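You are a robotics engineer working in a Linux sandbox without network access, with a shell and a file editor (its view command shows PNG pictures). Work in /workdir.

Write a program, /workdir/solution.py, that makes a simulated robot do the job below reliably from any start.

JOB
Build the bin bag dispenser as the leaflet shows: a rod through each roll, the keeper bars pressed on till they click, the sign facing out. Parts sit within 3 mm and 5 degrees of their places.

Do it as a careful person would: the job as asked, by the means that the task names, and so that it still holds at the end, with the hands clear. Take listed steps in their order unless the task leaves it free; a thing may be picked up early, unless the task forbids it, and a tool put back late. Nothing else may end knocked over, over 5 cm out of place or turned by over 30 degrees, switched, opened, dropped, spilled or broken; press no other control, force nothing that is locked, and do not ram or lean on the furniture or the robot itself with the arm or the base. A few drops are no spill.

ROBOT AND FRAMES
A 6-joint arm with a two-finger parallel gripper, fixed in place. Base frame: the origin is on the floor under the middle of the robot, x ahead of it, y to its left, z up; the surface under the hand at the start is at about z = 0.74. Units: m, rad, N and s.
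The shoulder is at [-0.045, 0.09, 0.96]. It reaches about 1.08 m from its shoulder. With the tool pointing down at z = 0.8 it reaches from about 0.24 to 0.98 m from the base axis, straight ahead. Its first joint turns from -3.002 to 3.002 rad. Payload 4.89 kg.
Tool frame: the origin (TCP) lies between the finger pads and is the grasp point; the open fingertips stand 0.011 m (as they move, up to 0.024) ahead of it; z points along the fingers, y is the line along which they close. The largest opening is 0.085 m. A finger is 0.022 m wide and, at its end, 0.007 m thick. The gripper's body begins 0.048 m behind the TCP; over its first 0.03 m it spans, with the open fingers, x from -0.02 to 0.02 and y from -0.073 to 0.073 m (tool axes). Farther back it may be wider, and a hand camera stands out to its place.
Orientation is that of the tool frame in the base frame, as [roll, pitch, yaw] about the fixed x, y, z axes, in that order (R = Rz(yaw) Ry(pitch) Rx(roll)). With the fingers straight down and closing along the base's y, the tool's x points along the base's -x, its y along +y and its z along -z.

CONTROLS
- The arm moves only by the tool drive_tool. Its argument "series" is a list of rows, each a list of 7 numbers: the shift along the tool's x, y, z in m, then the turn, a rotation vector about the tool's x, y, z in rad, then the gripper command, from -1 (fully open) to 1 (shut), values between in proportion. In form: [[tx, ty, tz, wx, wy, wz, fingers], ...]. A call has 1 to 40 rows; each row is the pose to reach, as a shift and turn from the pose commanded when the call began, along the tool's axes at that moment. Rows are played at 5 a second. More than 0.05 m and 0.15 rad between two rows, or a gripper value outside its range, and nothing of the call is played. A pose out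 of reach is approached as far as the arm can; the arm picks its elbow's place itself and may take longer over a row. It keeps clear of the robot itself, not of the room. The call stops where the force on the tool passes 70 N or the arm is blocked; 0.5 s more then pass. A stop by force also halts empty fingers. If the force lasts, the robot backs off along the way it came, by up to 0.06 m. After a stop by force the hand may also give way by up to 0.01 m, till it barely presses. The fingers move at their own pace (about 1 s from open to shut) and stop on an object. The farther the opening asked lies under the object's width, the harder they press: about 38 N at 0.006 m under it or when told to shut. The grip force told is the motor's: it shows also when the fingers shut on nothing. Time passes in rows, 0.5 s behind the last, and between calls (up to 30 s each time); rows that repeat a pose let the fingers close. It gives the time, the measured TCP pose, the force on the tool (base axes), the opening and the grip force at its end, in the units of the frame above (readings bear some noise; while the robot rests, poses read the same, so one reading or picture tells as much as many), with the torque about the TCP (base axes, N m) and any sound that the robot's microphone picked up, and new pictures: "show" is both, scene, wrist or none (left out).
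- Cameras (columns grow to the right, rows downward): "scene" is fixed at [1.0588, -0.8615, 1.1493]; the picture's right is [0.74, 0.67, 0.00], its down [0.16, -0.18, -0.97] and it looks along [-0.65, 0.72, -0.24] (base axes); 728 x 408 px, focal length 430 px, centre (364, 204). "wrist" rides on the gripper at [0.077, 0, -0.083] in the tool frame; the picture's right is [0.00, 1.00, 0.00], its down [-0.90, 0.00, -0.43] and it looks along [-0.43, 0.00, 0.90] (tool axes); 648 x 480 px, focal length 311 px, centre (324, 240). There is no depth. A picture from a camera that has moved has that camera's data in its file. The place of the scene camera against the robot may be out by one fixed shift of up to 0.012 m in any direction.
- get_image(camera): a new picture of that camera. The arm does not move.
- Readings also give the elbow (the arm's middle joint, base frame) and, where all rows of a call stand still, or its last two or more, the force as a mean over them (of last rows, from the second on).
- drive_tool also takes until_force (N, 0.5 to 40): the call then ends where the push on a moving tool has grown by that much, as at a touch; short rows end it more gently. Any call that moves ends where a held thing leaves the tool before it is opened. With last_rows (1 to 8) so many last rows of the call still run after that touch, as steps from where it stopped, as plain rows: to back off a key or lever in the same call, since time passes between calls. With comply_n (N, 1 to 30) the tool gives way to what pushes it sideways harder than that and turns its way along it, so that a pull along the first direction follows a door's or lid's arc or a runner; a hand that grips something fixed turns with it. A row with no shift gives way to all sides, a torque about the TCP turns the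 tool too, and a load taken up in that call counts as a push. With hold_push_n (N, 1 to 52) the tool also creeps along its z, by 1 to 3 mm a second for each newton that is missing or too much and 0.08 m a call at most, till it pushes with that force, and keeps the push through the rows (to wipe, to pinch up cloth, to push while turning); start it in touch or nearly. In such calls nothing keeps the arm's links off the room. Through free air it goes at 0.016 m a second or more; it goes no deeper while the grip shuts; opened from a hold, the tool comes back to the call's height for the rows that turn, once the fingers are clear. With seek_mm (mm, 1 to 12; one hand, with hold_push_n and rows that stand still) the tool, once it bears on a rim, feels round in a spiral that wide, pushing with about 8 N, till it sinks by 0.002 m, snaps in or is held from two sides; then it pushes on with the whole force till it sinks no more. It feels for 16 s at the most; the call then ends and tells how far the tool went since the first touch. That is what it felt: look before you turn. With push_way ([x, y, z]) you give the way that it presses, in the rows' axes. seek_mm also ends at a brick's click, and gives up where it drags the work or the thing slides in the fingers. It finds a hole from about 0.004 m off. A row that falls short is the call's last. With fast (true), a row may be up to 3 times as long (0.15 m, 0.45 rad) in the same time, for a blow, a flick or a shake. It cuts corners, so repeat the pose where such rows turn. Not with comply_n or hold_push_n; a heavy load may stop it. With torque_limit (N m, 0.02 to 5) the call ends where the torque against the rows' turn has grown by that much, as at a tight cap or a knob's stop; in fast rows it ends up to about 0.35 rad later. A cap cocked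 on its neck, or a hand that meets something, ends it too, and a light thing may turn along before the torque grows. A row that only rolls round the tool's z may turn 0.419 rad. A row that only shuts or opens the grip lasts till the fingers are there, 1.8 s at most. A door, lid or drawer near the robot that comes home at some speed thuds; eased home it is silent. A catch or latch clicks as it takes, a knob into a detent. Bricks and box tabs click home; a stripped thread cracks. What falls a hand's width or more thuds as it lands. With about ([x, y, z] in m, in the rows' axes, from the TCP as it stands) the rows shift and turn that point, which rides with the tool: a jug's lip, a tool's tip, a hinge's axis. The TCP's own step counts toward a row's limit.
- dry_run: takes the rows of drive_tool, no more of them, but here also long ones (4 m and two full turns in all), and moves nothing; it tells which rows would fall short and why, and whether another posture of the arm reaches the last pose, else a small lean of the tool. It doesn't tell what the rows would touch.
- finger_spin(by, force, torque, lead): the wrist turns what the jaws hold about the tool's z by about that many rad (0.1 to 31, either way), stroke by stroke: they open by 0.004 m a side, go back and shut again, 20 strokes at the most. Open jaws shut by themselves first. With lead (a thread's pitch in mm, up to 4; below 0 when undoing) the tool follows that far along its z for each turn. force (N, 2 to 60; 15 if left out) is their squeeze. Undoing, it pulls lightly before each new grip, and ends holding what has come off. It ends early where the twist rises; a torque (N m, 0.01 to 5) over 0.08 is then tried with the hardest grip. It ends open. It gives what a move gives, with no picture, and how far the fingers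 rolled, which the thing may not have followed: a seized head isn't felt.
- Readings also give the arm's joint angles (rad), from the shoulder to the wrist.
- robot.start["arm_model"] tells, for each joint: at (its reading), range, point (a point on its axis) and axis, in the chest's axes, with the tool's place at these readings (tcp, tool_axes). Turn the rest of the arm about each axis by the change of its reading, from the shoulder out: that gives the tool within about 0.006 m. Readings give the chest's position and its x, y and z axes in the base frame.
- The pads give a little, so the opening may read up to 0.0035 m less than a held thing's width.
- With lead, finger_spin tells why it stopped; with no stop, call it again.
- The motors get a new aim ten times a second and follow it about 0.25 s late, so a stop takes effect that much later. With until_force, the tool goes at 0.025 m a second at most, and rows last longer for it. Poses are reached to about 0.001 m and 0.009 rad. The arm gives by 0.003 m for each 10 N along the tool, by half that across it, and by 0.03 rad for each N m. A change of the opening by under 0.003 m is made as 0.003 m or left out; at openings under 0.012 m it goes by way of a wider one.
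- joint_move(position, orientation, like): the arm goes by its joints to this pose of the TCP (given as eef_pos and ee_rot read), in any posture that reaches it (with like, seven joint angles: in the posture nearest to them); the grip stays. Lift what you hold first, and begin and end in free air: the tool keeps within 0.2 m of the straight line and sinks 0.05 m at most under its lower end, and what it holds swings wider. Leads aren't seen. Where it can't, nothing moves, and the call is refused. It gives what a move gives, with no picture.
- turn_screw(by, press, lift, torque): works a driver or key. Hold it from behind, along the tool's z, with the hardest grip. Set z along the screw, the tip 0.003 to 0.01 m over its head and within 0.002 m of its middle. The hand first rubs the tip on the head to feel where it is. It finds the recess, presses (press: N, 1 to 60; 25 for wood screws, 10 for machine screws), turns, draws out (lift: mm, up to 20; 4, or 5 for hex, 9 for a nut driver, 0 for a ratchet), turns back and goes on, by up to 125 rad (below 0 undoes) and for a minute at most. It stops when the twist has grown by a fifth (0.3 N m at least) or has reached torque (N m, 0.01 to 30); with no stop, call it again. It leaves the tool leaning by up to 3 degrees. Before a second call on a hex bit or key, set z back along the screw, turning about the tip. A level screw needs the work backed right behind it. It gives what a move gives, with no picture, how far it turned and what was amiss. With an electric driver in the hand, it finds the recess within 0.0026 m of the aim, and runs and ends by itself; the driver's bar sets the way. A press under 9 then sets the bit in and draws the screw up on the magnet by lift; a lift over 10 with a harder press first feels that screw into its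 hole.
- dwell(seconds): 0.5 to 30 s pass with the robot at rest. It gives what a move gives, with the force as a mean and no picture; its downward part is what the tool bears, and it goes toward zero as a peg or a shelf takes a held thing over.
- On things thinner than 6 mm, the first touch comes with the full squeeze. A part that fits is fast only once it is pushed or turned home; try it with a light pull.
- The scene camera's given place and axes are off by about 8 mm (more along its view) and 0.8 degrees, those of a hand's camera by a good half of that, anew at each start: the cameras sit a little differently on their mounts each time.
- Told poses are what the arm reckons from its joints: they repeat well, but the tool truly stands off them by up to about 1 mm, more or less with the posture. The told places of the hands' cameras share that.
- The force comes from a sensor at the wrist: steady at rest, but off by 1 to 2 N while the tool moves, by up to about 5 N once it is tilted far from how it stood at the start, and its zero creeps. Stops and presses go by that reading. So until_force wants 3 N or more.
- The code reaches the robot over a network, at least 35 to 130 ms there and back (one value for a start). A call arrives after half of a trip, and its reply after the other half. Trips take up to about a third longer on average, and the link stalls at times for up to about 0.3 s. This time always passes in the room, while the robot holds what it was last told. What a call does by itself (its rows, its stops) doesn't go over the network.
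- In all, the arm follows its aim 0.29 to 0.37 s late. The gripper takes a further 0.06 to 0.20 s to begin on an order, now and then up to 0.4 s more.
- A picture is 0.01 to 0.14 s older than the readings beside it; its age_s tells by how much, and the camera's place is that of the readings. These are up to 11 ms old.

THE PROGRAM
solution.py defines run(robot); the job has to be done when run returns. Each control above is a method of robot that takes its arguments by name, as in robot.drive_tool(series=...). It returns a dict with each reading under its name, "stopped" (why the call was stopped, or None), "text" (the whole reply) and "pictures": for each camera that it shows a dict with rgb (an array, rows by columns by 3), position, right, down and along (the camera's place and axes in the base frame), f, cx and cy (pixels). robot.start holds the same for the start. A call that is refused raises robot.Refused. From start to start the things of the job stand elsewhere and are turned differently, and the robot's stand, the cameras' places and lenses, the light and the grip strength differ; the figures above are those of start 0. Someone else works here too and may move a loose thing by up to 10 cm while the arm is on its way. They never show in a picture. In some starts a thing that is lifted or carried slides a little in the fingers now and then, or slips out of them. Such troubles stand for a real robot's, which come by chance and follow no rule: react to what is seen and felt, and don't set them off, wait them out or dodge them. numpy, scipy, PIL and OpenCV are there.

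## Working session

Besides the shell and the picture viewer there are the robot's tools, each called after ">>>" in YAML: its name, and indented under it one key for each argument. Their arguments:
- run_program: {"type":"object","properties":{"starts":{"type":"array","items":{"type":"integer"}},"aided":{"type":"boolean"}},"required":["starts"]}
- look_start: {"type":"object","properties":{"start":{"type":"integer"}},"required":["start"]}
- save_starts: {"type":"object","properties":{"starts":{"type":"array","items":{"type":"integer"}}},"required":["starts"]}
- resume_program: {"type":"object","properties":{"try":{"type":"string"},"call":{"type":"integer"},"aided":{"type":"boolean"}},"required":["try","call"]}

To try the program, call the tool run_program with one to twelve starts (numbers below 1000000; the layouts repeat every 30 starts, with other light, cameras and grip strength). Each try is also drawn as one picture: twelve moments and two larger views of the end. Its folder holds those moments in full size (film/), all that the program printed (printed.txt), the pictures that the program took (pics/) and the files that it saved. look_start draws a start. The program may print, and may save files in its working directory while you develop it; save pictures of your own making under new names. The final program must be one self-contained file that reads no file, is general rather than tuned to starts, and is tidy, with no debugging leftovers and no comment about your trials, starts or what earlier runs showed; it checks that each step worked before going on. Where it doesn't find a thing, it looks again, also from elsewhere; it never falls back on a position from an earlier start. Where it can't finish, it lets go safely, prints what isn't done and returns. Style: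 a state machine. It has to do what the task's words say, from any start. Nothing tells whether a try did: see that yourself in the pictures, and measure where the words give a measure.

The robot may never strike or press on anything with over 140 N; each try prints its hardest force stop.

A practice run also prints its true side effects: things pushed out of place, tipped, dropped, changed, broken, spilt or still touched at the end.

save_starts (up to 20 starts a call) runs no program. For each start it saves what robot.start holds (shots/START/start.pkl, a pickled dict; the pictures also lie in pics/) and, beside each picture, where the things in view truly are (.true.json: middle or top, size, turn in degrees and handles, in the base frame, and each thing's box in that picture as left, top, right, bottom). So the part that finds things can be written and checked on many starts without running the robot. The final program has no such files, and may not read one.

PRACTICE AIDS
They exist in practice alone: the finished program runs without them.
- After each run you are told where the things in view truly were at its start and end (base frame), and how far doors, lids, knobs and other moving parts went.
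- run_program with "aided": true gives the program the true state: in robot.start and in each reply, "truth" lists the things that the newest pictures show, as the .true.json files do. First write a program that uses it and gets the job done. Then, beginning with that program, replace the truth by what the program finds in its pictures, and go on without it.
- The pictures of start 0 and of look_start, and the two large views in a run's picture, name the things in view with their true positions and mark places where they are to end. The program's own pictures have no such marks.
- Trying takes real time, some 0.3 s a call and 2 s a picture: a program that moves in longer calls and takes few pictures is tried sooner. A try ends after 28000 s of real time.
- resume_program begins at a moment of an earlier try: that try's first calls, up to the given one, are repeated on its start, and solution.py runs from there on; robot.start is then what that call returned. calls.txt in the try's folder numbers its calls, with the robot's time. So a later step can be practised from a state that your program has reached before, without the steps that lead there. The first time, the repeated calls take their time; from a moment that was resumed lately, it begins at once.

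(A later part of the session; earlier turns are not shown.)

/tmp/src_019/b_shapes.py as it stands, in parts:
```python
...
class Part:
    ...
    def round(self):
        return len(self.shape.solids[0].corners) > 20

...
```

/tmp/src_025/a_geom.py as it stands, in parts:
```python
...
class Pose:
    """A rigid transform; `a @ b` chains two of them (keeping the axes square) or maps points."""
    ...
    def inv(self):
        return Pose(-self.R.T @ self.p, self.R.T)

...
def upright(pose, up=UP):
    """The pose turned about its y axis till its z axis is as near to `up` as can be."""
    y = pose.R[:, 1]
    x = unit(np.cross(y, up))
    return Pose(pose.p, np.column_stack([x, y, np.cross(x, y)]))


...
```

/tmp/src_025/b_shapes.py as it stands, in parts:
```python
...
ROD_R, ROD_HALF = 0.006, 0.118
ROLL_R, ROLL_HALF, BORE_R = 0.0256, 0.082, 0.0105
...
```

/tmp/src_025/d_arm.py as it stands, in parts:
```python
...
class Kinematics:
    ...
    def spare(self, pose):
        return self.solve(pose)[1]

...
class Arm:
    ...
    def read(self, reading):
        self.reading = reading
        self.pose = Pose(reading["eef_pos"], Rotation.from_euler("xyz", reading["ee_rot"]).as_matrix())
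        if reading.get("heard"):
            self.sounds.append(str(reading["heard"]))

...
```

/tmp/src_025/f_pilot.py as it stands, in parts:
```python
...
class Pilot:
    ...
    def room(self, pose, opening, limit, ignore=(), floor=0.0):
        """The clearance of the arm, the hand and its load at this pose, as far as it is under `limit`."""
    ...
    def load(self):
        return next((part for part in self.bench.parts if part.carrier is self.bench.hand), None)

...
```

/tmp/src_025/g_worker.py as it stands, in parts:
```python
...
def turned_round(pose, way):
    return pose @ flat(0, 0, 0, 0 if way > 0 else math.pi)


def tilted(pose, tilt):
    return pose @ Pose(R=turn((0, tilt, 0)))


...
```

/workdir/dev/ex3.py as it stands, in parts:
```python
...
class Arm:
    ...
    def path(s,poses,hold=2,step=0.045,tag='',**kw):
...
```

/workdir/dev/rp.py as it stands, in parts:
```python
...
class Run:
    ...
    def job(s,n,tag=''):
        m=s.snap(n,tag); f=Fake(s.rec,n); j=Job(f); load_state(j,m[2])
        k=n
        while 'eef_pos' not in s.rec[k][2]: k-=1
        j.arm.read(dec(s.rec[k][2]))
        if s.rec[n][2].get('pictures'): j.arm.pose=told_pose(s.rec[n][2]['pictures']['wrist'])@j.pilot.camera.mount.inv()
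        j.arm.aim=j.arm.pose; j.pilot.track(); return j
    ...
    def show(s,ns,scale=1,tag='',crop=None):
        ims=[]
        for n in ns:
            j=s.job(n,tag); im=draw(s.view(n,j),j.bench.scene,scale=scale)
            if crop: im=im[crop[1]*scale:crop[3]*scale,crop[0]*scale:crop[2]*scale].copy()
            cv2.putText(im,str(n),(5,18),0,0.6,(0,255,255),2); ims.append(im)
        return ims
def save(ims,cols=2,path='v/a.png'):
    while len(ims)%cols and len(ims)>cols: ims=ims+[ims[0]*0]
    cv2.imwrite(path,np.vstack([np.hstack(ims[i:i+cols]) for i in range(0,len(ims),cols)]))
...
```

View /workdir/v/a.png

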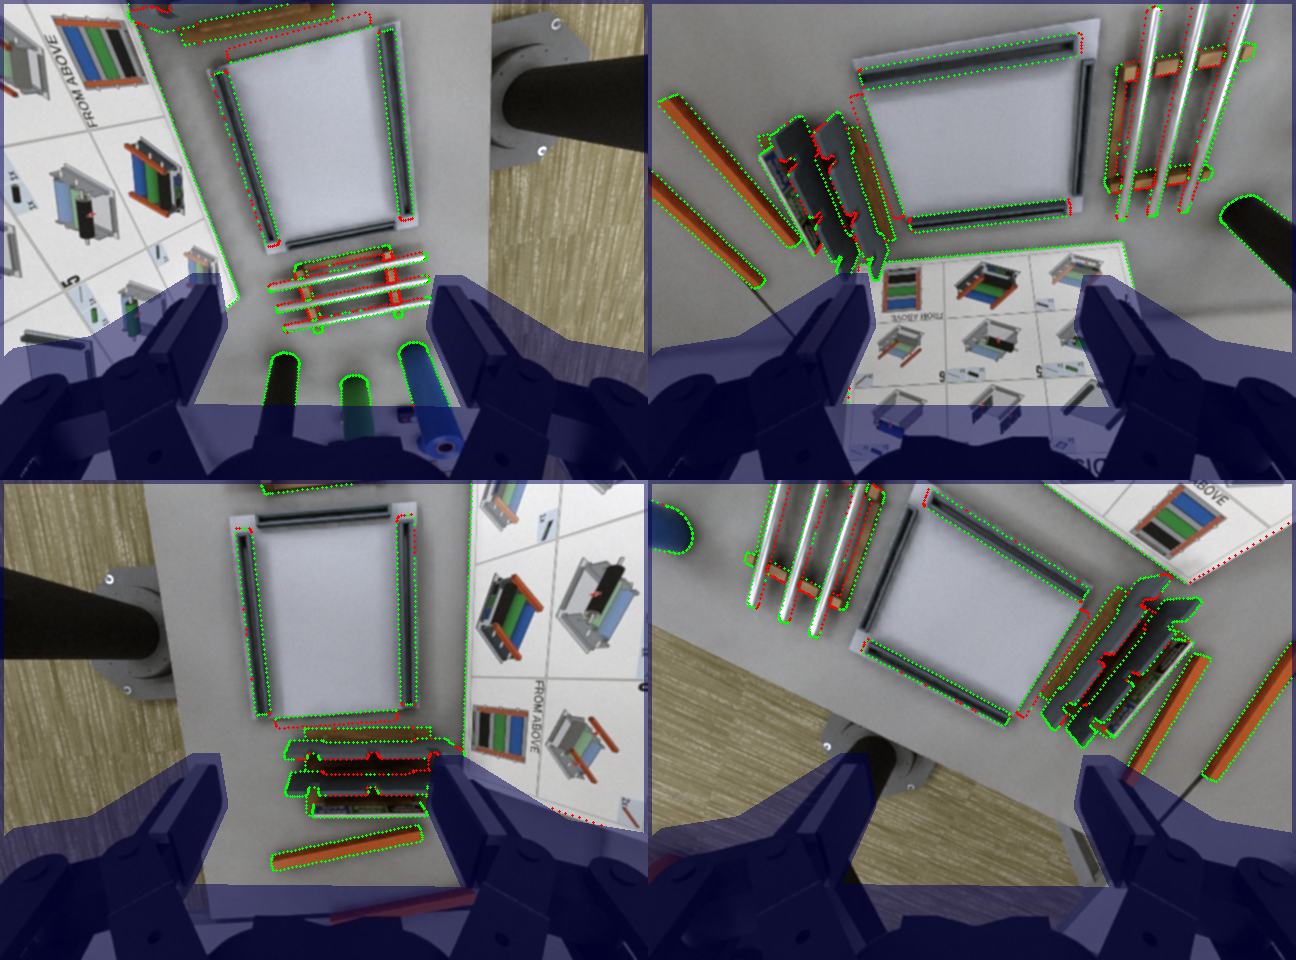

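```bash
cd /workdir; grep -n "askew" -B16 -A8 runs/025_start19/log.txt | sed -n 26,52p | cut -c1-150 | sed 's/STOP stopped in row \([0-9]*\).*/TOUCH \1/'; echo; grep -n "no room to thread" -B24 -A3 -m1 runs/025_start20/log.txt | cut -c1-150 | sed 's/STOP stopped in row \([0-9]*\).*/TOUCH \1/'; grep -E "seen.*(blue|green) roll" runs/025_start20/log.txt | cut -c1-100 | sed -n '2p;9p'
```

```text
--
441-    .362 t=710.5 13r 30 [0.4756, 0.5375, 0.8348] F[0.9, 0.1, 2.1] o=0.016 heard:snap TOUCH 12
442-    .363 t=711.8 1r  [0.4754, 0.5376, 0.8338] F[-0.8, -0.1, 0.4] o=0.0265
443-    .364 t=713.1 3r  [0.4755, 0.5373, 0.8639] F[-0.4, 0.0, 0.0] o=0.0265
444-    .365 t=714.6 4r  [0.4753, 0.5376, 0.8943] F[-0.8, -0.2, -0.3] o=0.0265
445-== SIGN 365 t 714.6 cpu 117
446-    .366 t=719.0 17r  [0.7094, 0.3652, 0.971] F[-0.5, -1.3, 0.3] o=0.0847
447-  seen#367 plate rack True 95/95/99 err [0.1, 0.8, 0.0] tilt 0
448-  seen#367 sign True 100/92/98 err [0.4, 0.7, 0.0] tilt 0
449-  blue 0.26
450-    .368 t=723.0 14r  [0.751, 0.3138, 0.8561] F[-1.1, -0.4, 0.0] o=0.0201
451-  one#369 plate rack True [1.0, 0.65, 0.97] err [-0.1, -0.7, 0.0] tilt 0
452-    .370 t=724.8 4r  [0.7503, 0.3128, 0.8267] F[-1.1, 0.6, 1.3] o=0.0201
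453-    .371 t=727.1 8r 7 [0.7503, 0.312, 0.7972] F[-0.6, -0.1, 0.7] o=0.0201
454-    .372 t=728.6 1r  [0.7503, 0.312, 0.7973] F[-0.7, -0.2, 0.8] o=0.0041
455-    .373 t=729.9 3r  [0.75, 0.313, 0.8269] F[-1.6, 0.0, -0.2] o=0.0041
456-    .374 t=731.5 4r  [0.7499, 0.3131, 0.8566] F[-0.9, -0.9, -0.2] o=0.0041
457:!! the sign sits askew in the fingers
458-    .376 t=732.9 3r  [0.7492, 0.3139, 0.8873] F[-0.1, -0.1, -0.8] o=0.0041
459-    .377 t=734.4 4r  [0.7483, 0.3136, 0.9167] F[-0.8, 0.1, -0.4] o=0.0041
460-== SIGN 378 t 734.4 cpu 118
461-    .379 t=739.5 21r  [0.4792, 0.4064, 0.9074] F[-1.1, 0.5, 0.2] o=0.0041
462-  load#380 sign 100/33/97 [0.1, -0.1, 31.9] pitch -0.3 slope -0.0 err [-0.2, -2.2, 1.3] tilt 1
463-  one#380 base True [0.74, 0.52, 0.88] err [-0.1, -0.6, 0.0] tilt 0
464-    .381 t=742.2 5r  [0.48, 0.4059, 0.8194] F[-0.8, 0.1, 0.7] o=0.0041
465-  load#382 sign 100/50/97 [0.1, -0.0, 29.7] pitch -0.3 slope 0.1 err [-0.7, -2.4, 3.7] tilt 0
466-  one#382 base True [0.66, 0.57, 0.87] err [0.4, -0.5, 0.0] tilt 0

332-  load#274 black roll 84/60/85 [36.9, -0.1, 39.4] pitch 41.6 slope -0.5 err [-0.5, -1.5, 0.1] tilt 90
333-  one#274 plate rack True [0.86, 1.0, 0.61] err [-0.1, 1.5, 0.5] tilt 0
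334-    .275 t=553.9 5r  [0.5427, 0.2343, 0.8223] F[1.7, 0.1, -2.2] o=0.0521
335-    .276 t=556.8 11r 4.5 [0.5428, 0.2341, 0.7874] F[2.4, -1.0, 0.0] o=0.0521 TOUCH 11
336-    .277 t=558.1 1r  [0.5428, 0.2341, 0.7874] F[1.8, -0.6, -0.2] o=0.0623
337-    .278 t=559.5 3r  [0.5425, 0.2341, 0.8172] F[1.4, 0.0, -0.8] o=0.0623
338-    .279 t=561.0 4r  [0.5429, 0.2341, 0.8468] F[1.2, 0.6, -0.8] o=0.0623
339-    .280 t=563.3 7r  [0.5553, 0.2277, 1.0285] F[0.2, -0.7, -0.7] o=0.0851
340-  seen#281 plate rack True 98/96/87 err [0.5, 1.0, 0.5] tilt 0
341-  seen#281 black roll True 97/98/85 err [-0.4, -0.7, 0.3] tilt 90
342-== THREAD 281 t 563.3 cpu 102
343-    .282 t=567.6 15r  [0.2513, 0.5903, 0.9958] F[0.6, -0.9, -0.8] o=0.0851
344-  seen#283 rod rest True 68/76/76 err [0.9, 0.5, 0.5] tilt 0
345-    .284 t=570.2 7r  [0.1785, 0.5099, 0.8373] F[1.0, 0.7, 0.1] o=0.0224
346-  one#285 rod rest True [0.49, 0.82, 0.93] err [1.1, 0.8, 0.5] tilt 0
347-    .286 t=572.0 4r  [0.1754, 0.5124, 0.8083] F[0.5, 0.0, -0.1] o=0.0224
348-    .287 t=574.4 8r 7 [0.1727, 0.5142, 0.7785] F[1.7, 0.9, 0.6] o=0.0224
349-    .288 t=575.7 1r  [0.1727, 0.5141, 0.7785] F[1.6, 0.7, 0.4] o=0.0116
350-    .289 t=577.0 3r  [0.1752, 0.5126, 0.8075] F[0.2, 0.1, -1.4] o=0.0116
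351-    .290 t=578.5 4r  [0.1788, 0.5107, 0.8378] F[0.7, 0.0, -1.1] o=0.0116
352-  load#291 rod 71/44/99 [-30.3, 0.1, 36.1] pitch 27.5 slope -2.3 err [0.7, 0.1, 0.4] tilt 92
353-    .292 t=588.0 27r  [0.547, 0.1642, 1.0298] F[0.1, -0.3, -1.0] o=0.0116
354-  seen#293 plate rack True 97/100/82 err [0.5, 0.7, 0.5] tilt 0
355-  seen#293 black roll True 95/98/90 err [-0.4, -0.3, 0.3] tilt 90
356:!! there is no room to thread the rod
357-== THREAD 294 t 588.0 cpu 107
358-    .295 t=591.5 3r  [0.5469, 0.1643, 1.0294] F[0.3, -0.2, -0.8] o=0.0116
359-  seen#296 plate rack True 94/100/83 err [0.5, 0.7, 0.5] tilt 0
  seen#123 blue roll True 100/100/95 err [-0.4, -0.0, 0.3] tilt 90
  seen#185 green roll True 61/78/83 err [0.7, -0.5, -0.2] tilt 0
```

```bash
cd /workdir; cat > /tmp/t1.py <<'E'
exec(open('dev/rp.py').read())
r=Run('25_19'); ims=r.show([375,382],2,'',crop=(224,40,424,340))
r=Run('25_16'); n=[m[0] for m in r.models if m[1]=='load'][-3]; ims+=r.show([n],2,'load',crop=(224,40,424,340))
save(ims,3)
r=Run('25_20'); j=r.job(293,'setback'); b=j.bench; roll=b.rolls[2]; rod=j.pilot.load
print(roll.local.p, rod.local.p, rod.local.R.round(2))
for way in (1,-1):
  for tilt in np.radians([-40,-20,0,20,40]):
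    mouth=tilted(turned_round(upright(roll.pose), way), tilt) @ Pose((0, -ROLL_HALF, 0))
    poses = [mouth @ Pose((0, depth - ROD_HALF, 0)) @ rod.local.inv() for depth in (-0.02, 0.06, 0.11, 0.135)]
    print(way,round(tilt,2),[round(j.pilot.kinematics.spare(p),3) for p in poses],[round(j.pilot.room(p,0.02,0.01,[roll,rod]),4) for p in poses],poses[0].p.round(2))
E
python /tmp/t1.py
```

```text
[-0.02245454  0.02005245  0.0418    ] [-0.03030663  0.00013072  0.03605915] [[ 0.   -0.89 -0.46]
 [-1.   -0.   -0.  ]
 [ 0.    0.46 -0.89]]
1 -0.7 [np.float64(0.008), 0.077, 0.08, 0.081] [np.float64(-0.001), 0.01, 0.01, 0.01] [0.72 0.34 0.8 ]
1 -0.35 [np.float64(0.033), 0.043, 0.046, 0.048] [np.float64(-0.0038), np.float64(0.0001), 0.01, 0.01] [0.72 0.35 0.8 ]
1 0.0 [0.01, 0.012, 0.015, 0.016] [np.float64(-0.0377), np.float64(-0.0152), 0.01, 0.01] [0.71 0.35 0.8 ]
1 0.35 [-0.017, -0.018, -0.017, -0.016] [np.float64(-0.0535), np.float64(-0.0058), 0.01, 0.01] [0.71 0.36 0.8 ]
1 0.7 [0.017, 0.016, 0.015, 0.014] [np.float64(-0.0714), np.float64(-0.0158), np.float64(0.003), np.float64(0.0059)] [0.71 0.36 0.8 ]
-1 -0.7 [np.float64(-0.148), np.float64(-0.075), np.float64(-0.029), np.float64(-0.004)] [np.float64(-0.2369), 0.01, 0.01, 0.01] [0.28 0.06 0.8 ]
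-1 -0.35 [np.float64(-0.175), np.float64(-0.131), np.float64(-0.065), np.float64(-0.035)] [np.float64(-0.2049), 0.01, 0.01, 0.01] [0.28 0.06 0.8 ]
-1 0.0 [np.float64(-0.175), np.float64(-0.109), np.float64(-0.057), np.float64(-0.029)] [np.float64(-0.0145), 0.01, 0.01, 0.01] [0.28 0.05 0.8 ]
-1 0.35 [-0.086, np.float64(-0.048), np.float64(-0.013), np.float64(0.008)] [0.01, 0.01, 0.01, 0.01] [0.29 0.05 0.8 ]
-1 0.7 [-0.07, -0.013, 0.029, 0.051] [0.01, 0.01, 0.01, np.float64(0.0095)] [0.29 0.04 0.8 ]
```

View /workdir/v/a.png

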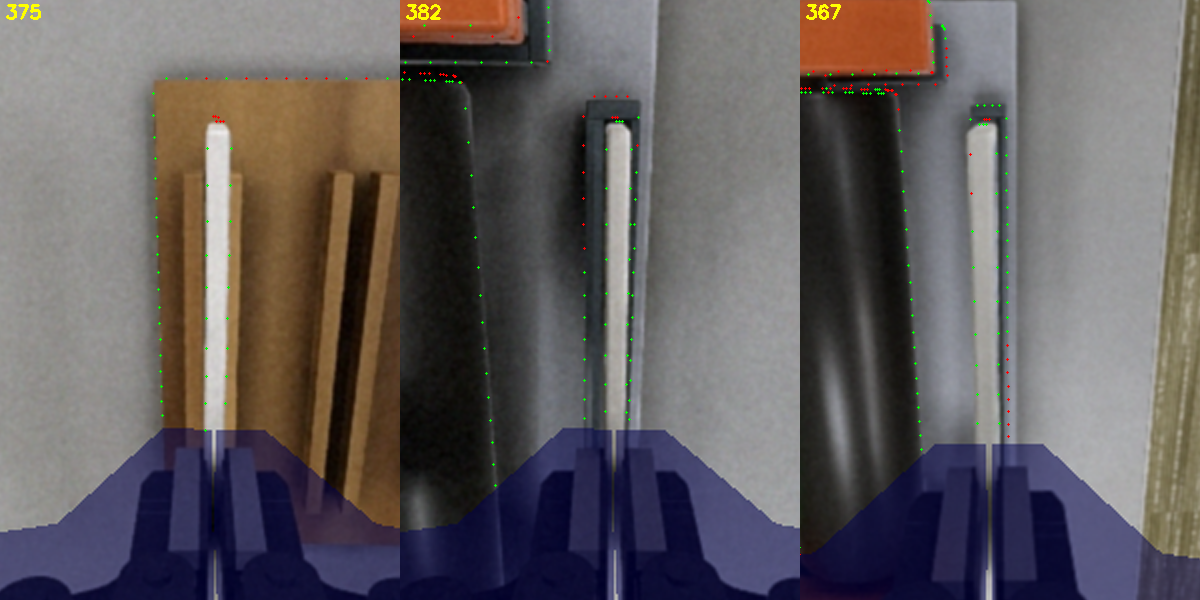

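View /workdir/runs/025_start21/film.png

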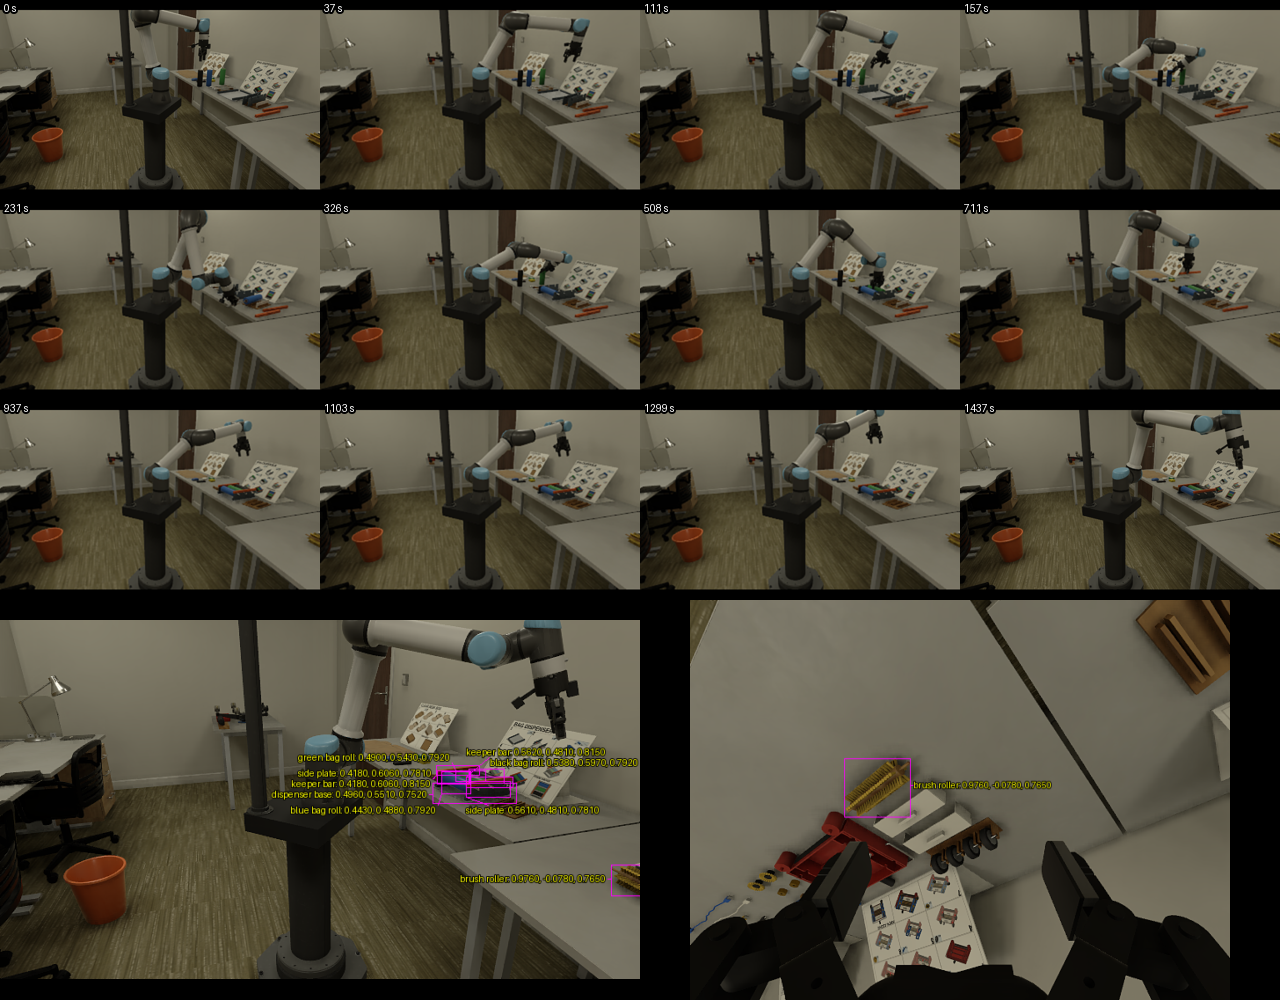

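```bash
cd /workdir; f=runs/025_start21/log.txt; sh(){ cut -c1-150 | sed 's/STOP stopped in row \([0-9]*\).*/TOUCH \1/'; }; grep "held up" -B5 -A3 $f | cut -c1-220; echo; grep "met something" -B10 -A24 $f | sh; echo; grep "slipped out" -B12 -A16 $f | sh
```

```text
    .159 t=328.2 1r  [0.3111, 0.8733, 0.8777] F[-0.7, 1.1, 1.1] o=0.0512
    .160 t=329.5 3r  [0.311, 0.8734, 0.9072] F[-0.8, 1.0, -1.6] o=0.0512
    .161 t=331.0 4r  [0.3118, 0.8725, 0.9371] F[-0.2, 0.9, -1.9] o=0.0512
  load#162 green roll 85/86/91 [-39.0, 0.3, 38.2] pitch 40.1 slope -89.0 err [1.3, -1.7, -0.7] tilt 0
    .163 t=332.6 30r  [0.3023, 0.8558, 1.052] F[-0.9, -0.1, 0.5] o=0.0208 STOP stopped in row 4: the held thing left the tool; the commande
!! the arm was held up on its way
    .164 t=334.1 1r  [0.302, 0.8559, 1.0519] F[-0.6, 1.0, 0.1] o=0.0307
    .165 t=337.3 12r  [0.2057, 0.8114, 1.068] F[0.3, 0.5, -0.3] o=0.0848
    .167 t=340.9 14r  [0.2696, 0.771, 1.0677] F[-1.1, 0.6, -0.2] o=0.0848

== KEEPER 349 t 723.9 cpu 134
    .350 t=730.2 27r  [0.518, 0.4351, 1.0279] F[-0.5, 0.1, -0.2] o=0.0851
  seen#351 base True 84/66/91 err [0.3, -0.2, 0.4] tilt 0
  seen#351 side plate True 78/75/98 err [-0.2, 0.0, 0.4] tilt 0
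    .352 t=736.3 22r  [0.7949, 0.362, 1.0029] F[-0.7, -0.4, -0.1] o=0.0851
  seen#353 keeper bar True 100/100/86 err [-0.3, -0.7, 0.6] tilt 0
    .354 t=738.7 7r  [0.7594, 0.3298, 0.8304] F[0.4, 0.0, -0.3] o=0.0323
  one#355 keeper bar True [1.0, 1.0, 0.94] err [0.0, -1.3, 0.6] tilt 0
    .356 t=740.3 4r  [0.7599, 0.331, 0.8001] F[0.0, -0.7, -0.3] o=0.0323
    .357 t=742.5 8r 7 [0.7598, 0.3306, 0.7793] F[0.6, 0.0, 0.8] o=0.0323 TOUCH 8
!! the fingers met something on the way down to the keeper bar
    .358 t=743.8 3r  [0.7593, 0.3304, 0.8095] F[0.2, 0.6, -0.2] o=0.0323
    .359 t=745.3 4r  [0.7596, 0.3307, 0.839] F[0.7, 0.1, -0.5] o=0.0323
== KEEPER 359 t 745.3 cpu 135
    .360 t=752.0 29r  [0.5193, 0.4352, 1.0268] F[0.8, 0.3, 0.3] o=0.0851
  gone ['keeper bar']
!! no longer in its place: keeper bar
    .362 t=755.3 12r  [0.7393, 0.4379, 1.0471] F[0.7, -0.1, 0.4] o=0.0851
    .364 t=759.0 14r  [0.6999, 0.3182, 1.0473] F[-0.4, -0.4, 0.0] o=0.0851
    .366 t=762.6 14r  [0.816, 0.2711, 1.0472] F[-1.5, 0.5, 0.0] o=0.0851
    .368 t=770.7 36r  [0.7238, 0.3261, 1.0476] F[1.1, 0.6, -0.8] o=0.0851
  find#369 keeper bar True 100/100/75 [0.751 0.277 0.749]
  fallen#369 keeper bar True table [0.751 0.277 0.749] [0. 0. 1.] err [-0.1, 0.1, 0.6] tilt 0
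== KEEPER 369 t 770.7 cpu 140
    .370 t=777.5 9r  [0.5192, 0.4343, 1.0274] F[0.4, -0.1, 0.4] o=0.0851
  seen#371 base True 82/60/92 err [0.4, -0.1, 0.4] tilt 0
  seen#371 side plate True 73/75/100 err [-0.2, 0.2, 0.4] tilt 0
    .372 t=783.7 22r  [0.8098, 0.2972, 0.9941] F[-0.2, 0.2, -0.2] o=0.0851
  seen#373 keeper bar True 100/100/88 err [-0.1, 0.2, 0.6] tilt 0
    .374 t=789.1 22r  [0.7757, 0.3031, 0.8301] F[0.6, -0.6, 0.2] o=0.0317
  one#375 keeper bar True [1.0, 0.67, 0.77] err [0.0, -0.2, 0.6] tilt 0
    .376 t=790.7 4r  [0.7757, 0.303, 0.7998] F[-0.4, -1.0, 0.3] o=0.0317
    .377 t=793.0 8r 7 [0.776, 0.3033, 0.7696] F[0.4, 0.0, -0.1] o=0.0317
    .378 t=794.4 1r  [0.7759, 0.3034, 0.7697] F[-0.1, -0.4, -0.5] o=0.016
    .379 t=795.7 3r  [0.7757, 0.3033, 0.8004] F[0.6, 0.1, -1.1] o=0.016

    .395 t=826.3 4r  [0.6993, 0.3794, 0.8266] F[-0.2, -0.2, 0.2] o=0.0208
    .396 t=828.6 8r 7 [0.699, 0.3786, 0.7967] F[0.3, -0.8, -0.7] o=0.0208
    .397 t=830.1 1r  [0.7001, 0.3792, 0.7969] F[0.4, -0.3, -0.2] o=0.004
    .398 t=831.5 3r  [0.6989, 0.3788, 0.8268] F[0.0, -0.1, -0.5] o=0.004
    .399 t=833.0 4r  [0.6993, 0.3791, 0.8563] F[-0.2, 0.4, -0.6] o=0.004
  load#400 sign 100/83/94 [0.6, 0.1, 29.4] pitch 0.1 slope -0.1 err [0.6, -0.1, 3.2] tilt 0
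    .401 t=838.2 22r  [0.5734, 0.6376, 0.9061] F[-0.5, 0.1, -0.6] o=0.004
  load#402 sign 100/50/92 [0.6, 0.2, 30.7] pitch 0.1 slope -0.1 err [0.1, 0.0, 6.4] tilt 0
  one#402 base False [0.33, 0.24, 0.85] err [-1.0, -1.2, 0.4] tilt 0
    .403 t=843.9 14r  [0.5412, 0.5975, 0.9982] F[0.6, 0.0, -1.0] o=0.004
  seen#404 base True 62/72/86 err [0.0, 0.1, 0.4] tilt 0
    .405 t=847.5 14r  [0.5719, 0.6365, 0.9063] F[-0.5, 0.2, 0.2] o=0.0 heard:thud TOUCH 14
!! the part has slipped out of the fingers
    .406 t=848.6 1r  [0.572, 0.6365, 0.9064] F[-0.4, 0.0, 0.0] o=0.0099
    .407 t=849.9 3r  [0.5718, 0.6364, 0.9364] F[-0.1, -0.3, -0.9] o=0.0099
    .408 t=851.4 4r  [0.5719, 0.6364, 0.9669] F[0.6, -0.2, 0.2] o=0.0099
    .409 t=853.3 6r  [0.4989, 0.6929, 1.0687] F[0.4, 0.0, 0.0] o=0.0851
    .411 t=856.9 14r  [0.5114, 0.568, 1.0685] F[-0.7, -0.6, 0.2] o=0.0851
    .413 t=860.5 14r  [0.6358, 0.5712, 1.0689] F[-0.6, 0.2, -0.3] o=0.0851
    .415 t=868.6 36r  [0.5194, 0.5665, 1.0687] F[0.4, -0.1, -0.4] o=0.0851
  fallen#416 sign False heap [0.571 0.637 0.77 ] [ 0.   -0.01  1.  ] err [-5.3, -0.1, -6.0] tilt 0
    .417 t=877.7 14r  [0.4258, 0.6638, 1.1737] F[0.4, -1.0, -0.5] o=0.0851
    .419 t=881.3 14r  [0.4716, 0.5248, 1.1735] F[-1.2, -0.1, 1.0] o=0.0851
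    .421 t=884.9 14r  [0.6351, 0.5015, 1.1732] F[-0.9, 0.5, 0.5] o=0.0851
    .423 t=892.8 35r  [0.5138, 0.5621, 1.1984] F[0.5, -0.9, -0.7] o=0.0851
  fallen#424 sign False heap [0.571 0.637 0.77 ] [ 0.   -0.01  1.  ] err [-5.3, -0.1, -6.0] tilt 0
    .425 t=902.5 19r  [0.5372, 0.0472, 1.1898] F[-0.2, -0.5, -0.6] o=0.0851
    .427 t=905.0 8r  [0.467, 0.27, 1.1898] F[0.0, -0.4, -0.2] o=0.0851
    .429 t=907.4 8r  [0.3089, 0.4424, 1.1905] F[1.2, 0.1, -0.6] o=0.0851
```

```bash
cd /workdir; cat > dev/slides.py <<'E'
exec(open('dev/rp.py').read())
for d in sorted(sum([glob.glob(f'runs/{int(a):03d}_*') for a in sys.argv[1:]],[])):
    if not os.path.exists(d+'/rec.pkl'): continue
    rec,models=pickle.load(open(d+'/rec.pkl','rb')); out=[]; prev=None; last=None; held=False; touched=False; t0=0; grasps=0
    for n,(name,kw,m) in enumerate(rec):
        if name=='drive_tool':
            was=held; last=m; held=kw['series'][-1][6]>0.99 and m['opening']>0.002
            if held and not was: prev=None; t0=m['t']; grasps+=1; T0=Pose(m['eef_pos'],Rotation.from_euler('xyz',m['ee_rot']).as_matrix()); w=m['opening']
            if was and 'until_force' in kw and m['stopped']: touched=True
            if m['stopped'] and 'left the tool' in m['stopped'] or was and not held and kw['series'][-1][6]>0.99: out.append('OUT w%.0f +%.1fs z%.2f'%(w*1000,m['t']-t0,m['eef_pos'][2])); held=False
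        elif m.get('pictures') and held and last:
            T=Pose(last['eef_pos'],Rotation.from_euler('xyz',last['ee_rot']).as_matrix())
            names={4:'colour',6:'side',12:'rod',16:'keeper'}; key=min(names,key=lambda k:abs(k-w*1000)); 
            ts=[t for t in m['truth'] if (t['name'].endswith('roll') if w>0.04 else t['name'].startswith(names[key]) and 'rest' not in t['name'])]
            if not ts: continue
            t=min(ts,key=lambda t:np.linalg.norm(T.p-t['centre'])); c=T.inv()@np.array(t['centre'])
            if prev is None:
                k=n
                while not(rec[k][2].get('pictures') and k<n and any(u['name']==t['name'] for u in rec[k][2]['truth'])): k-=1
                prev=T0.inv()@np.array(min((u['centre'] for u in rec[k][2]['truth'] if u['name']==t['name']),key=lambda q:np.linalg.norm(T0.p-q))); touched=False
            if np.linalg.norm(c-prev)>0.0025 and not touched and np.linalg.norm(c-prev)<0.06: out.append('%s %s +%.0fs'%(t['name'][:5],((c-prev)*1000).round(0).astype(int)[[0,2]].tolist(),last['t']-t0))
            prev=c; touched=False
    print(d[5:],grasps,'; '.join(out))
E
python dev/slides.py 19 20 22 24 25 2>&1 | cut -c1-260
```

```text
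019_start0 1 OUT w6 +7.0s z1.00
019_start3 24 blue  [2, 2] +14s; OUT w12 +1.5s z0.80; green [4, 5] +12s; OUT w16 +5.2s z0.98; keepe [0, 4] +10s
019_start6 17 
019_start7 20 OUT w50 +1.4s z0.83; keepe [0, 4] +10s
020_start2 0 
020_start4 0 
020_start5 0 
022_start12 7 rod [8, 15] +16s; rod [12, 15] +14s; rod [5, 15] +15s
022_start13 12 side  [0, 3] +8s; OUT w51 +7.4s z1.09; rod [1, 2] +9s; rod [3, 4] +10s; rod [1, 3] +17s; rod [12, 13] +3s; rod [16, 6] +9s
022_start14 15 rod [2, 3] +11s; OUT w16 +2.7s z0.83
022_start15 17 blue  [2, 3] +12s; colou [-5, 1] +9s
022_start16 18 
022_start17 21 
022_start8 18 rod [1, 3] +18s; OUT w50 +1.5s z0.82
022_start9 20 
024_start12 16 
024_start13 7 side  [1, 4] +8s; side  [1, 2] +22s; side  [1, 2] +37s; side  [7, 33] +3s
024_start15 16 OUT w6 +2.6s z0.88; colou [0, 4] +8s
024_start16 17 rod [-1, 0] +3s
024_start8 18 side  [1, 3] +10s; green [1, 5] +12s; rod [1, 3] +20s; black [-20, 20] +3s
024_start9 14 
025_start13 22 OUT w6 +1.3s z0.84; OUT w6 +1.4s z0.84
025_start14 4 
025_start16 14 
025_start17 4 
025_start18 15 rod [0, 3] +20s
025_start19 19 blue  [-19, 16] +3s
025_start20 13 rod [1, 3] +18s; rod [0, 0] +3s
025_start21 15 rod [2, 3] +19s; OUT w51 +4.4s z1.05; colou [0, 5] +8s; OUT w4 +17.4s z0.91
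```

```bash
cd /workdir; sh(){ cut -c1-150 | sed 's/STOP stopped in row \([0-9]*\).*/TOUCH \1/'; }; grep "missed the bore" -B14 -A22 runs/025_start18/log.txt | sh; echo; grep "keeper bar does not go" -B42 -A1 runs/025_start13/log.txt | grep -vE "r  \[" | sh;  python dev/rp.py 25_21 410 412 414 416
```

```text
    .174 t=374.1 4r  [0.359, 0.4926, 0.8361] F[0.5, 0.8, -0.3] o=0.012
  load#175 rod 70/76/99 [-29.0, -0.0, 37.0] pitch 29.7 slope 0.0 err [0.3, -0.4, -0.4] tilt 90
    .176 t=382.1 28r  [0.779, 0.2274, 1.0292] F[0.2, 0.5, -0.4] o=0.0115
  seen#177 plate rack True 67/90/80 err [-1.1, -0.7, 0.5] tilt 0
  seen#177 green roll True 98/100/95 err [-1.0, -1.0, 0.3] tilt 90
    .178 t=388.7 26r  [0.5634, 0.0645, 0.8005] F[0.3, 1.1, 0.0] o=0.0115
    .179 t=390.0 3r  [0.5676, 0.0682, 0.8008] F[0.8, 1.4, -0.5] o=0.0115
  load#180 rod 90/100/84 [-27.8, 0.1, 38.9] pitch 34.1 slope -4.3 err [-0.6, -0.4, 1.0] tilt 95
    .181 t=392.7 3r  [0.5708, 0.0723, 0.7998] F[0.3, 0.3, -0.8] o=0.0115
  load#182 rod 96/100/85 [-27.4, 0.1, 39.4] pitch 34.3 slope -0.1 err [-0.7, -0.1, 0.8] tilt 90
    .183 t=394.2 3r  [0.5731, 0.0749, 0.7999] F[0.2, 0.8, -0.3] o=0.0115
    .184 t=396.6 8r 6 [0.5922, 0.0972, 0.7996] F[1.0, 0.9, 0.1] o=0.0115
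  pushed True
    .186 t=399.0 7r  [0.5632, 0.0635, 0.7994] F[0.0, 1.4, 1.0] o=0.0115
!! the rod missed the bore
    .187 t=400.4 3r  [0.5631, 0.0638, 0.8294] F[0.5, 0.4, -0.8] o=0.0115
    .188 t=401.9 4r  [0.5637, 0.0631, 0.8596] F[1.3, 1.4, 0.2] o=0.0115
== THREAD 189 t 401.9 cpu 90
    .190 t=409.3 25r  [0.791, 0.2413, 1.0293] F[-0.1, 1.5, -0.8] o=0.0115
  seen#191 plate rack True 71/92/86 err [-0.8, -0.3, 0.5] tilt 0
  seen#191 green roll False 68/22/83 err [-1.1, 16.2, 0.3] tilt 90
  seen#191 green roll False 77/23/92 err [-1.0, 7.5, 0.3] tilt 90
    .192 t=412.8 10r  [0.8015, 0.3034, 1.0289] F[-0.8, 0.4, -1.6] o=0.0115
  seen#193 plate rack True 72/86/83 err [-0.5, -0.2, 0.5] tilt 0
  seen#193 green roll False 77/20/85 err [-0.6, 15.4, 0.3] tilt 90
  seen#193 green roll False 81/26/92 err [-0.6, 7.9, 0.3] tilt 90
!! the green roll is not where it was
    .194 t=419.8 27r  [0.3529, 0.4982, 0.8281] F[0.3, 1.5, 0.6] o=0.0115
    .195 t=423.6 14r 5 [0.353, 0.4977, 0.7774] F[1.1, -0.2, 1.6] o=0.0115 TOUCH 14
    .196 t=424.7 1r  [0.3531, 0.4977, 0.7774] F[0.8, 0.7, 0.7] o=0.0216
    .197 t=426.1 3r  [0.3531, 0.498, 0.8074] F[0.2, 1.1, 0.6] o=0.0216
    .198 t=427.6 4r  [0.3523, 0.4973, 0.8375] F[1.0, 0.6, -0.2] o=0.0216
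    .199 t=432.9 22r  [0.7031, 0.3637, 1.0813] F[-1.3, 0.5, 0.4] o=0.0848
    .201 t=436.6 14r  [0.6554, 0.2474, 1.0817] F[0.5, 1.4, 0.5] o=0.0848
    .203 t=440.4 14r  [0.7679, 0.192, 1.0812] F[0.3, 1.0, -0.2] o=0.0848
    .205 t=448.6 36r  [0.7357, 0.2756, 1.0815] F[0.4, 0.6, -1.3] o=0.0848
  find#206 green roll False  [0.    0.    0.822]

  seen#474 side plate True 79/75/99 err [0.4, 0.0, 0.1] tilt 0
  seen#476 keeper bar True 100/100/88 err [-0.3, 0.7, 0.3] tilt 0
  one#478 keeper bar True [1.0, 1.0, 0.94] err [-0.4, 0.5, 0.3] tilt 0
    .480 t=1017.4 8r 7 [0.7274, 0.1482, 0.7697] F[-1.1, -0.8, 0.7] o=0.0319
  load#484 keeper bar 100/86/96 [-36.2, 0.1, 24.4] pitch -1.3 slope 1.3 err [-0.3, -0.3, -3.3] tilt 0
  load#486 keeper bar 100/100/94 [-36.2, 0.0, 24.9] pitch -1.8 slope 0.6 err [0.0, -1.0, -3.8] tilt 1
  one#486 base True [0.6, 0.63, 0.89] err [0.0, 1.6, 0.1] tilt 0
  load#488 keeper bar 100/100/95 [-36.2, -0.0, 25.1] pitch -2.0 slope 0.3 err [-0.7, -1.1, -3.7] tilt 2
  one#488 base True [0.58, 0.53, 0.87] err [1.8, 1.9, 0.1] tilt 0
    .490 t=1034.0 13r 30 [0.4993, 0.549, 0.8439] F[-1.2, -0.5, 2.7] o=0.016 TOUCH 10
  load#491 keeper bar 100/100/96 [-36.2, 0.0, 25.5] pitch -3.1 slope 1.3 err [-0.5, -1.8, -3.9] tilt 0
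  load#494 keeper bar 100/100/96 [-36.1, 0.0, 25.9] pitch -3.2 slope 0.2 err [-0.7, -0.8, -4.1] tilt 2
  one#494 base True [0.54, 0.45, 0.86] err [2.2, 1.8, 0.1] tilt 0
    .496 t=1042.0 13r 30 [0.4996, 0.5487, 0.8436] F[-1.1, -1.1, 1.8] o=0.016 TOUCH 10
  load#497 keeper bar 100/100/95 [-36.0, 0.1, 26.5] pitch -4.6 slope 1.7 err [-0.7, -1.0, -3.2] tilt 1
  load#500 keeper bar 100/93/95 [-36.0, 0.1, 26.6] pitch -4.5 slope -0.1 err [0.1, -0.6, -3.6] tilt 2
  one#500 base True [0.58, 0.38, 0.86] err [1.7, 1.8, 0.1] tilt 0
    .502 t=1049.9 13r 30 [0.4977, 0.5506, 0.8438] F[-1.3, -0.6, 1.8] o=0.016 TOUCH 11
  load#503 keeper bar 100/100/95 [-35.9, 0.1, 27.0] pitch -5.7 slope 1.5 err [0.1, -1.4, -2.9] tilt 1
  load#506 keeper bar 100/100/95 [-35.8, 0.1, 27.3] pitch -5.9 slope 0.1 err [-0.1, -1.3, -4.3] tilt 2
  one#506 base True [0.48, 0.43, 0.85] err [2.1, 2.0, 0.1] tilt 0
    .508 t=1058.1 13r 30 [0.5005, 0.549, 0.8437] F[-0.5, -0.7, 3.3] o=0.016 TOUCH 10
  load#509 keeper bar 100/86/95 [-35.6, 0.1, 25.9] pitch -5.3 slope -0.5 err [0.3, -0.7, -1.1] tilt 1
!! the keeper bar does not go home
```

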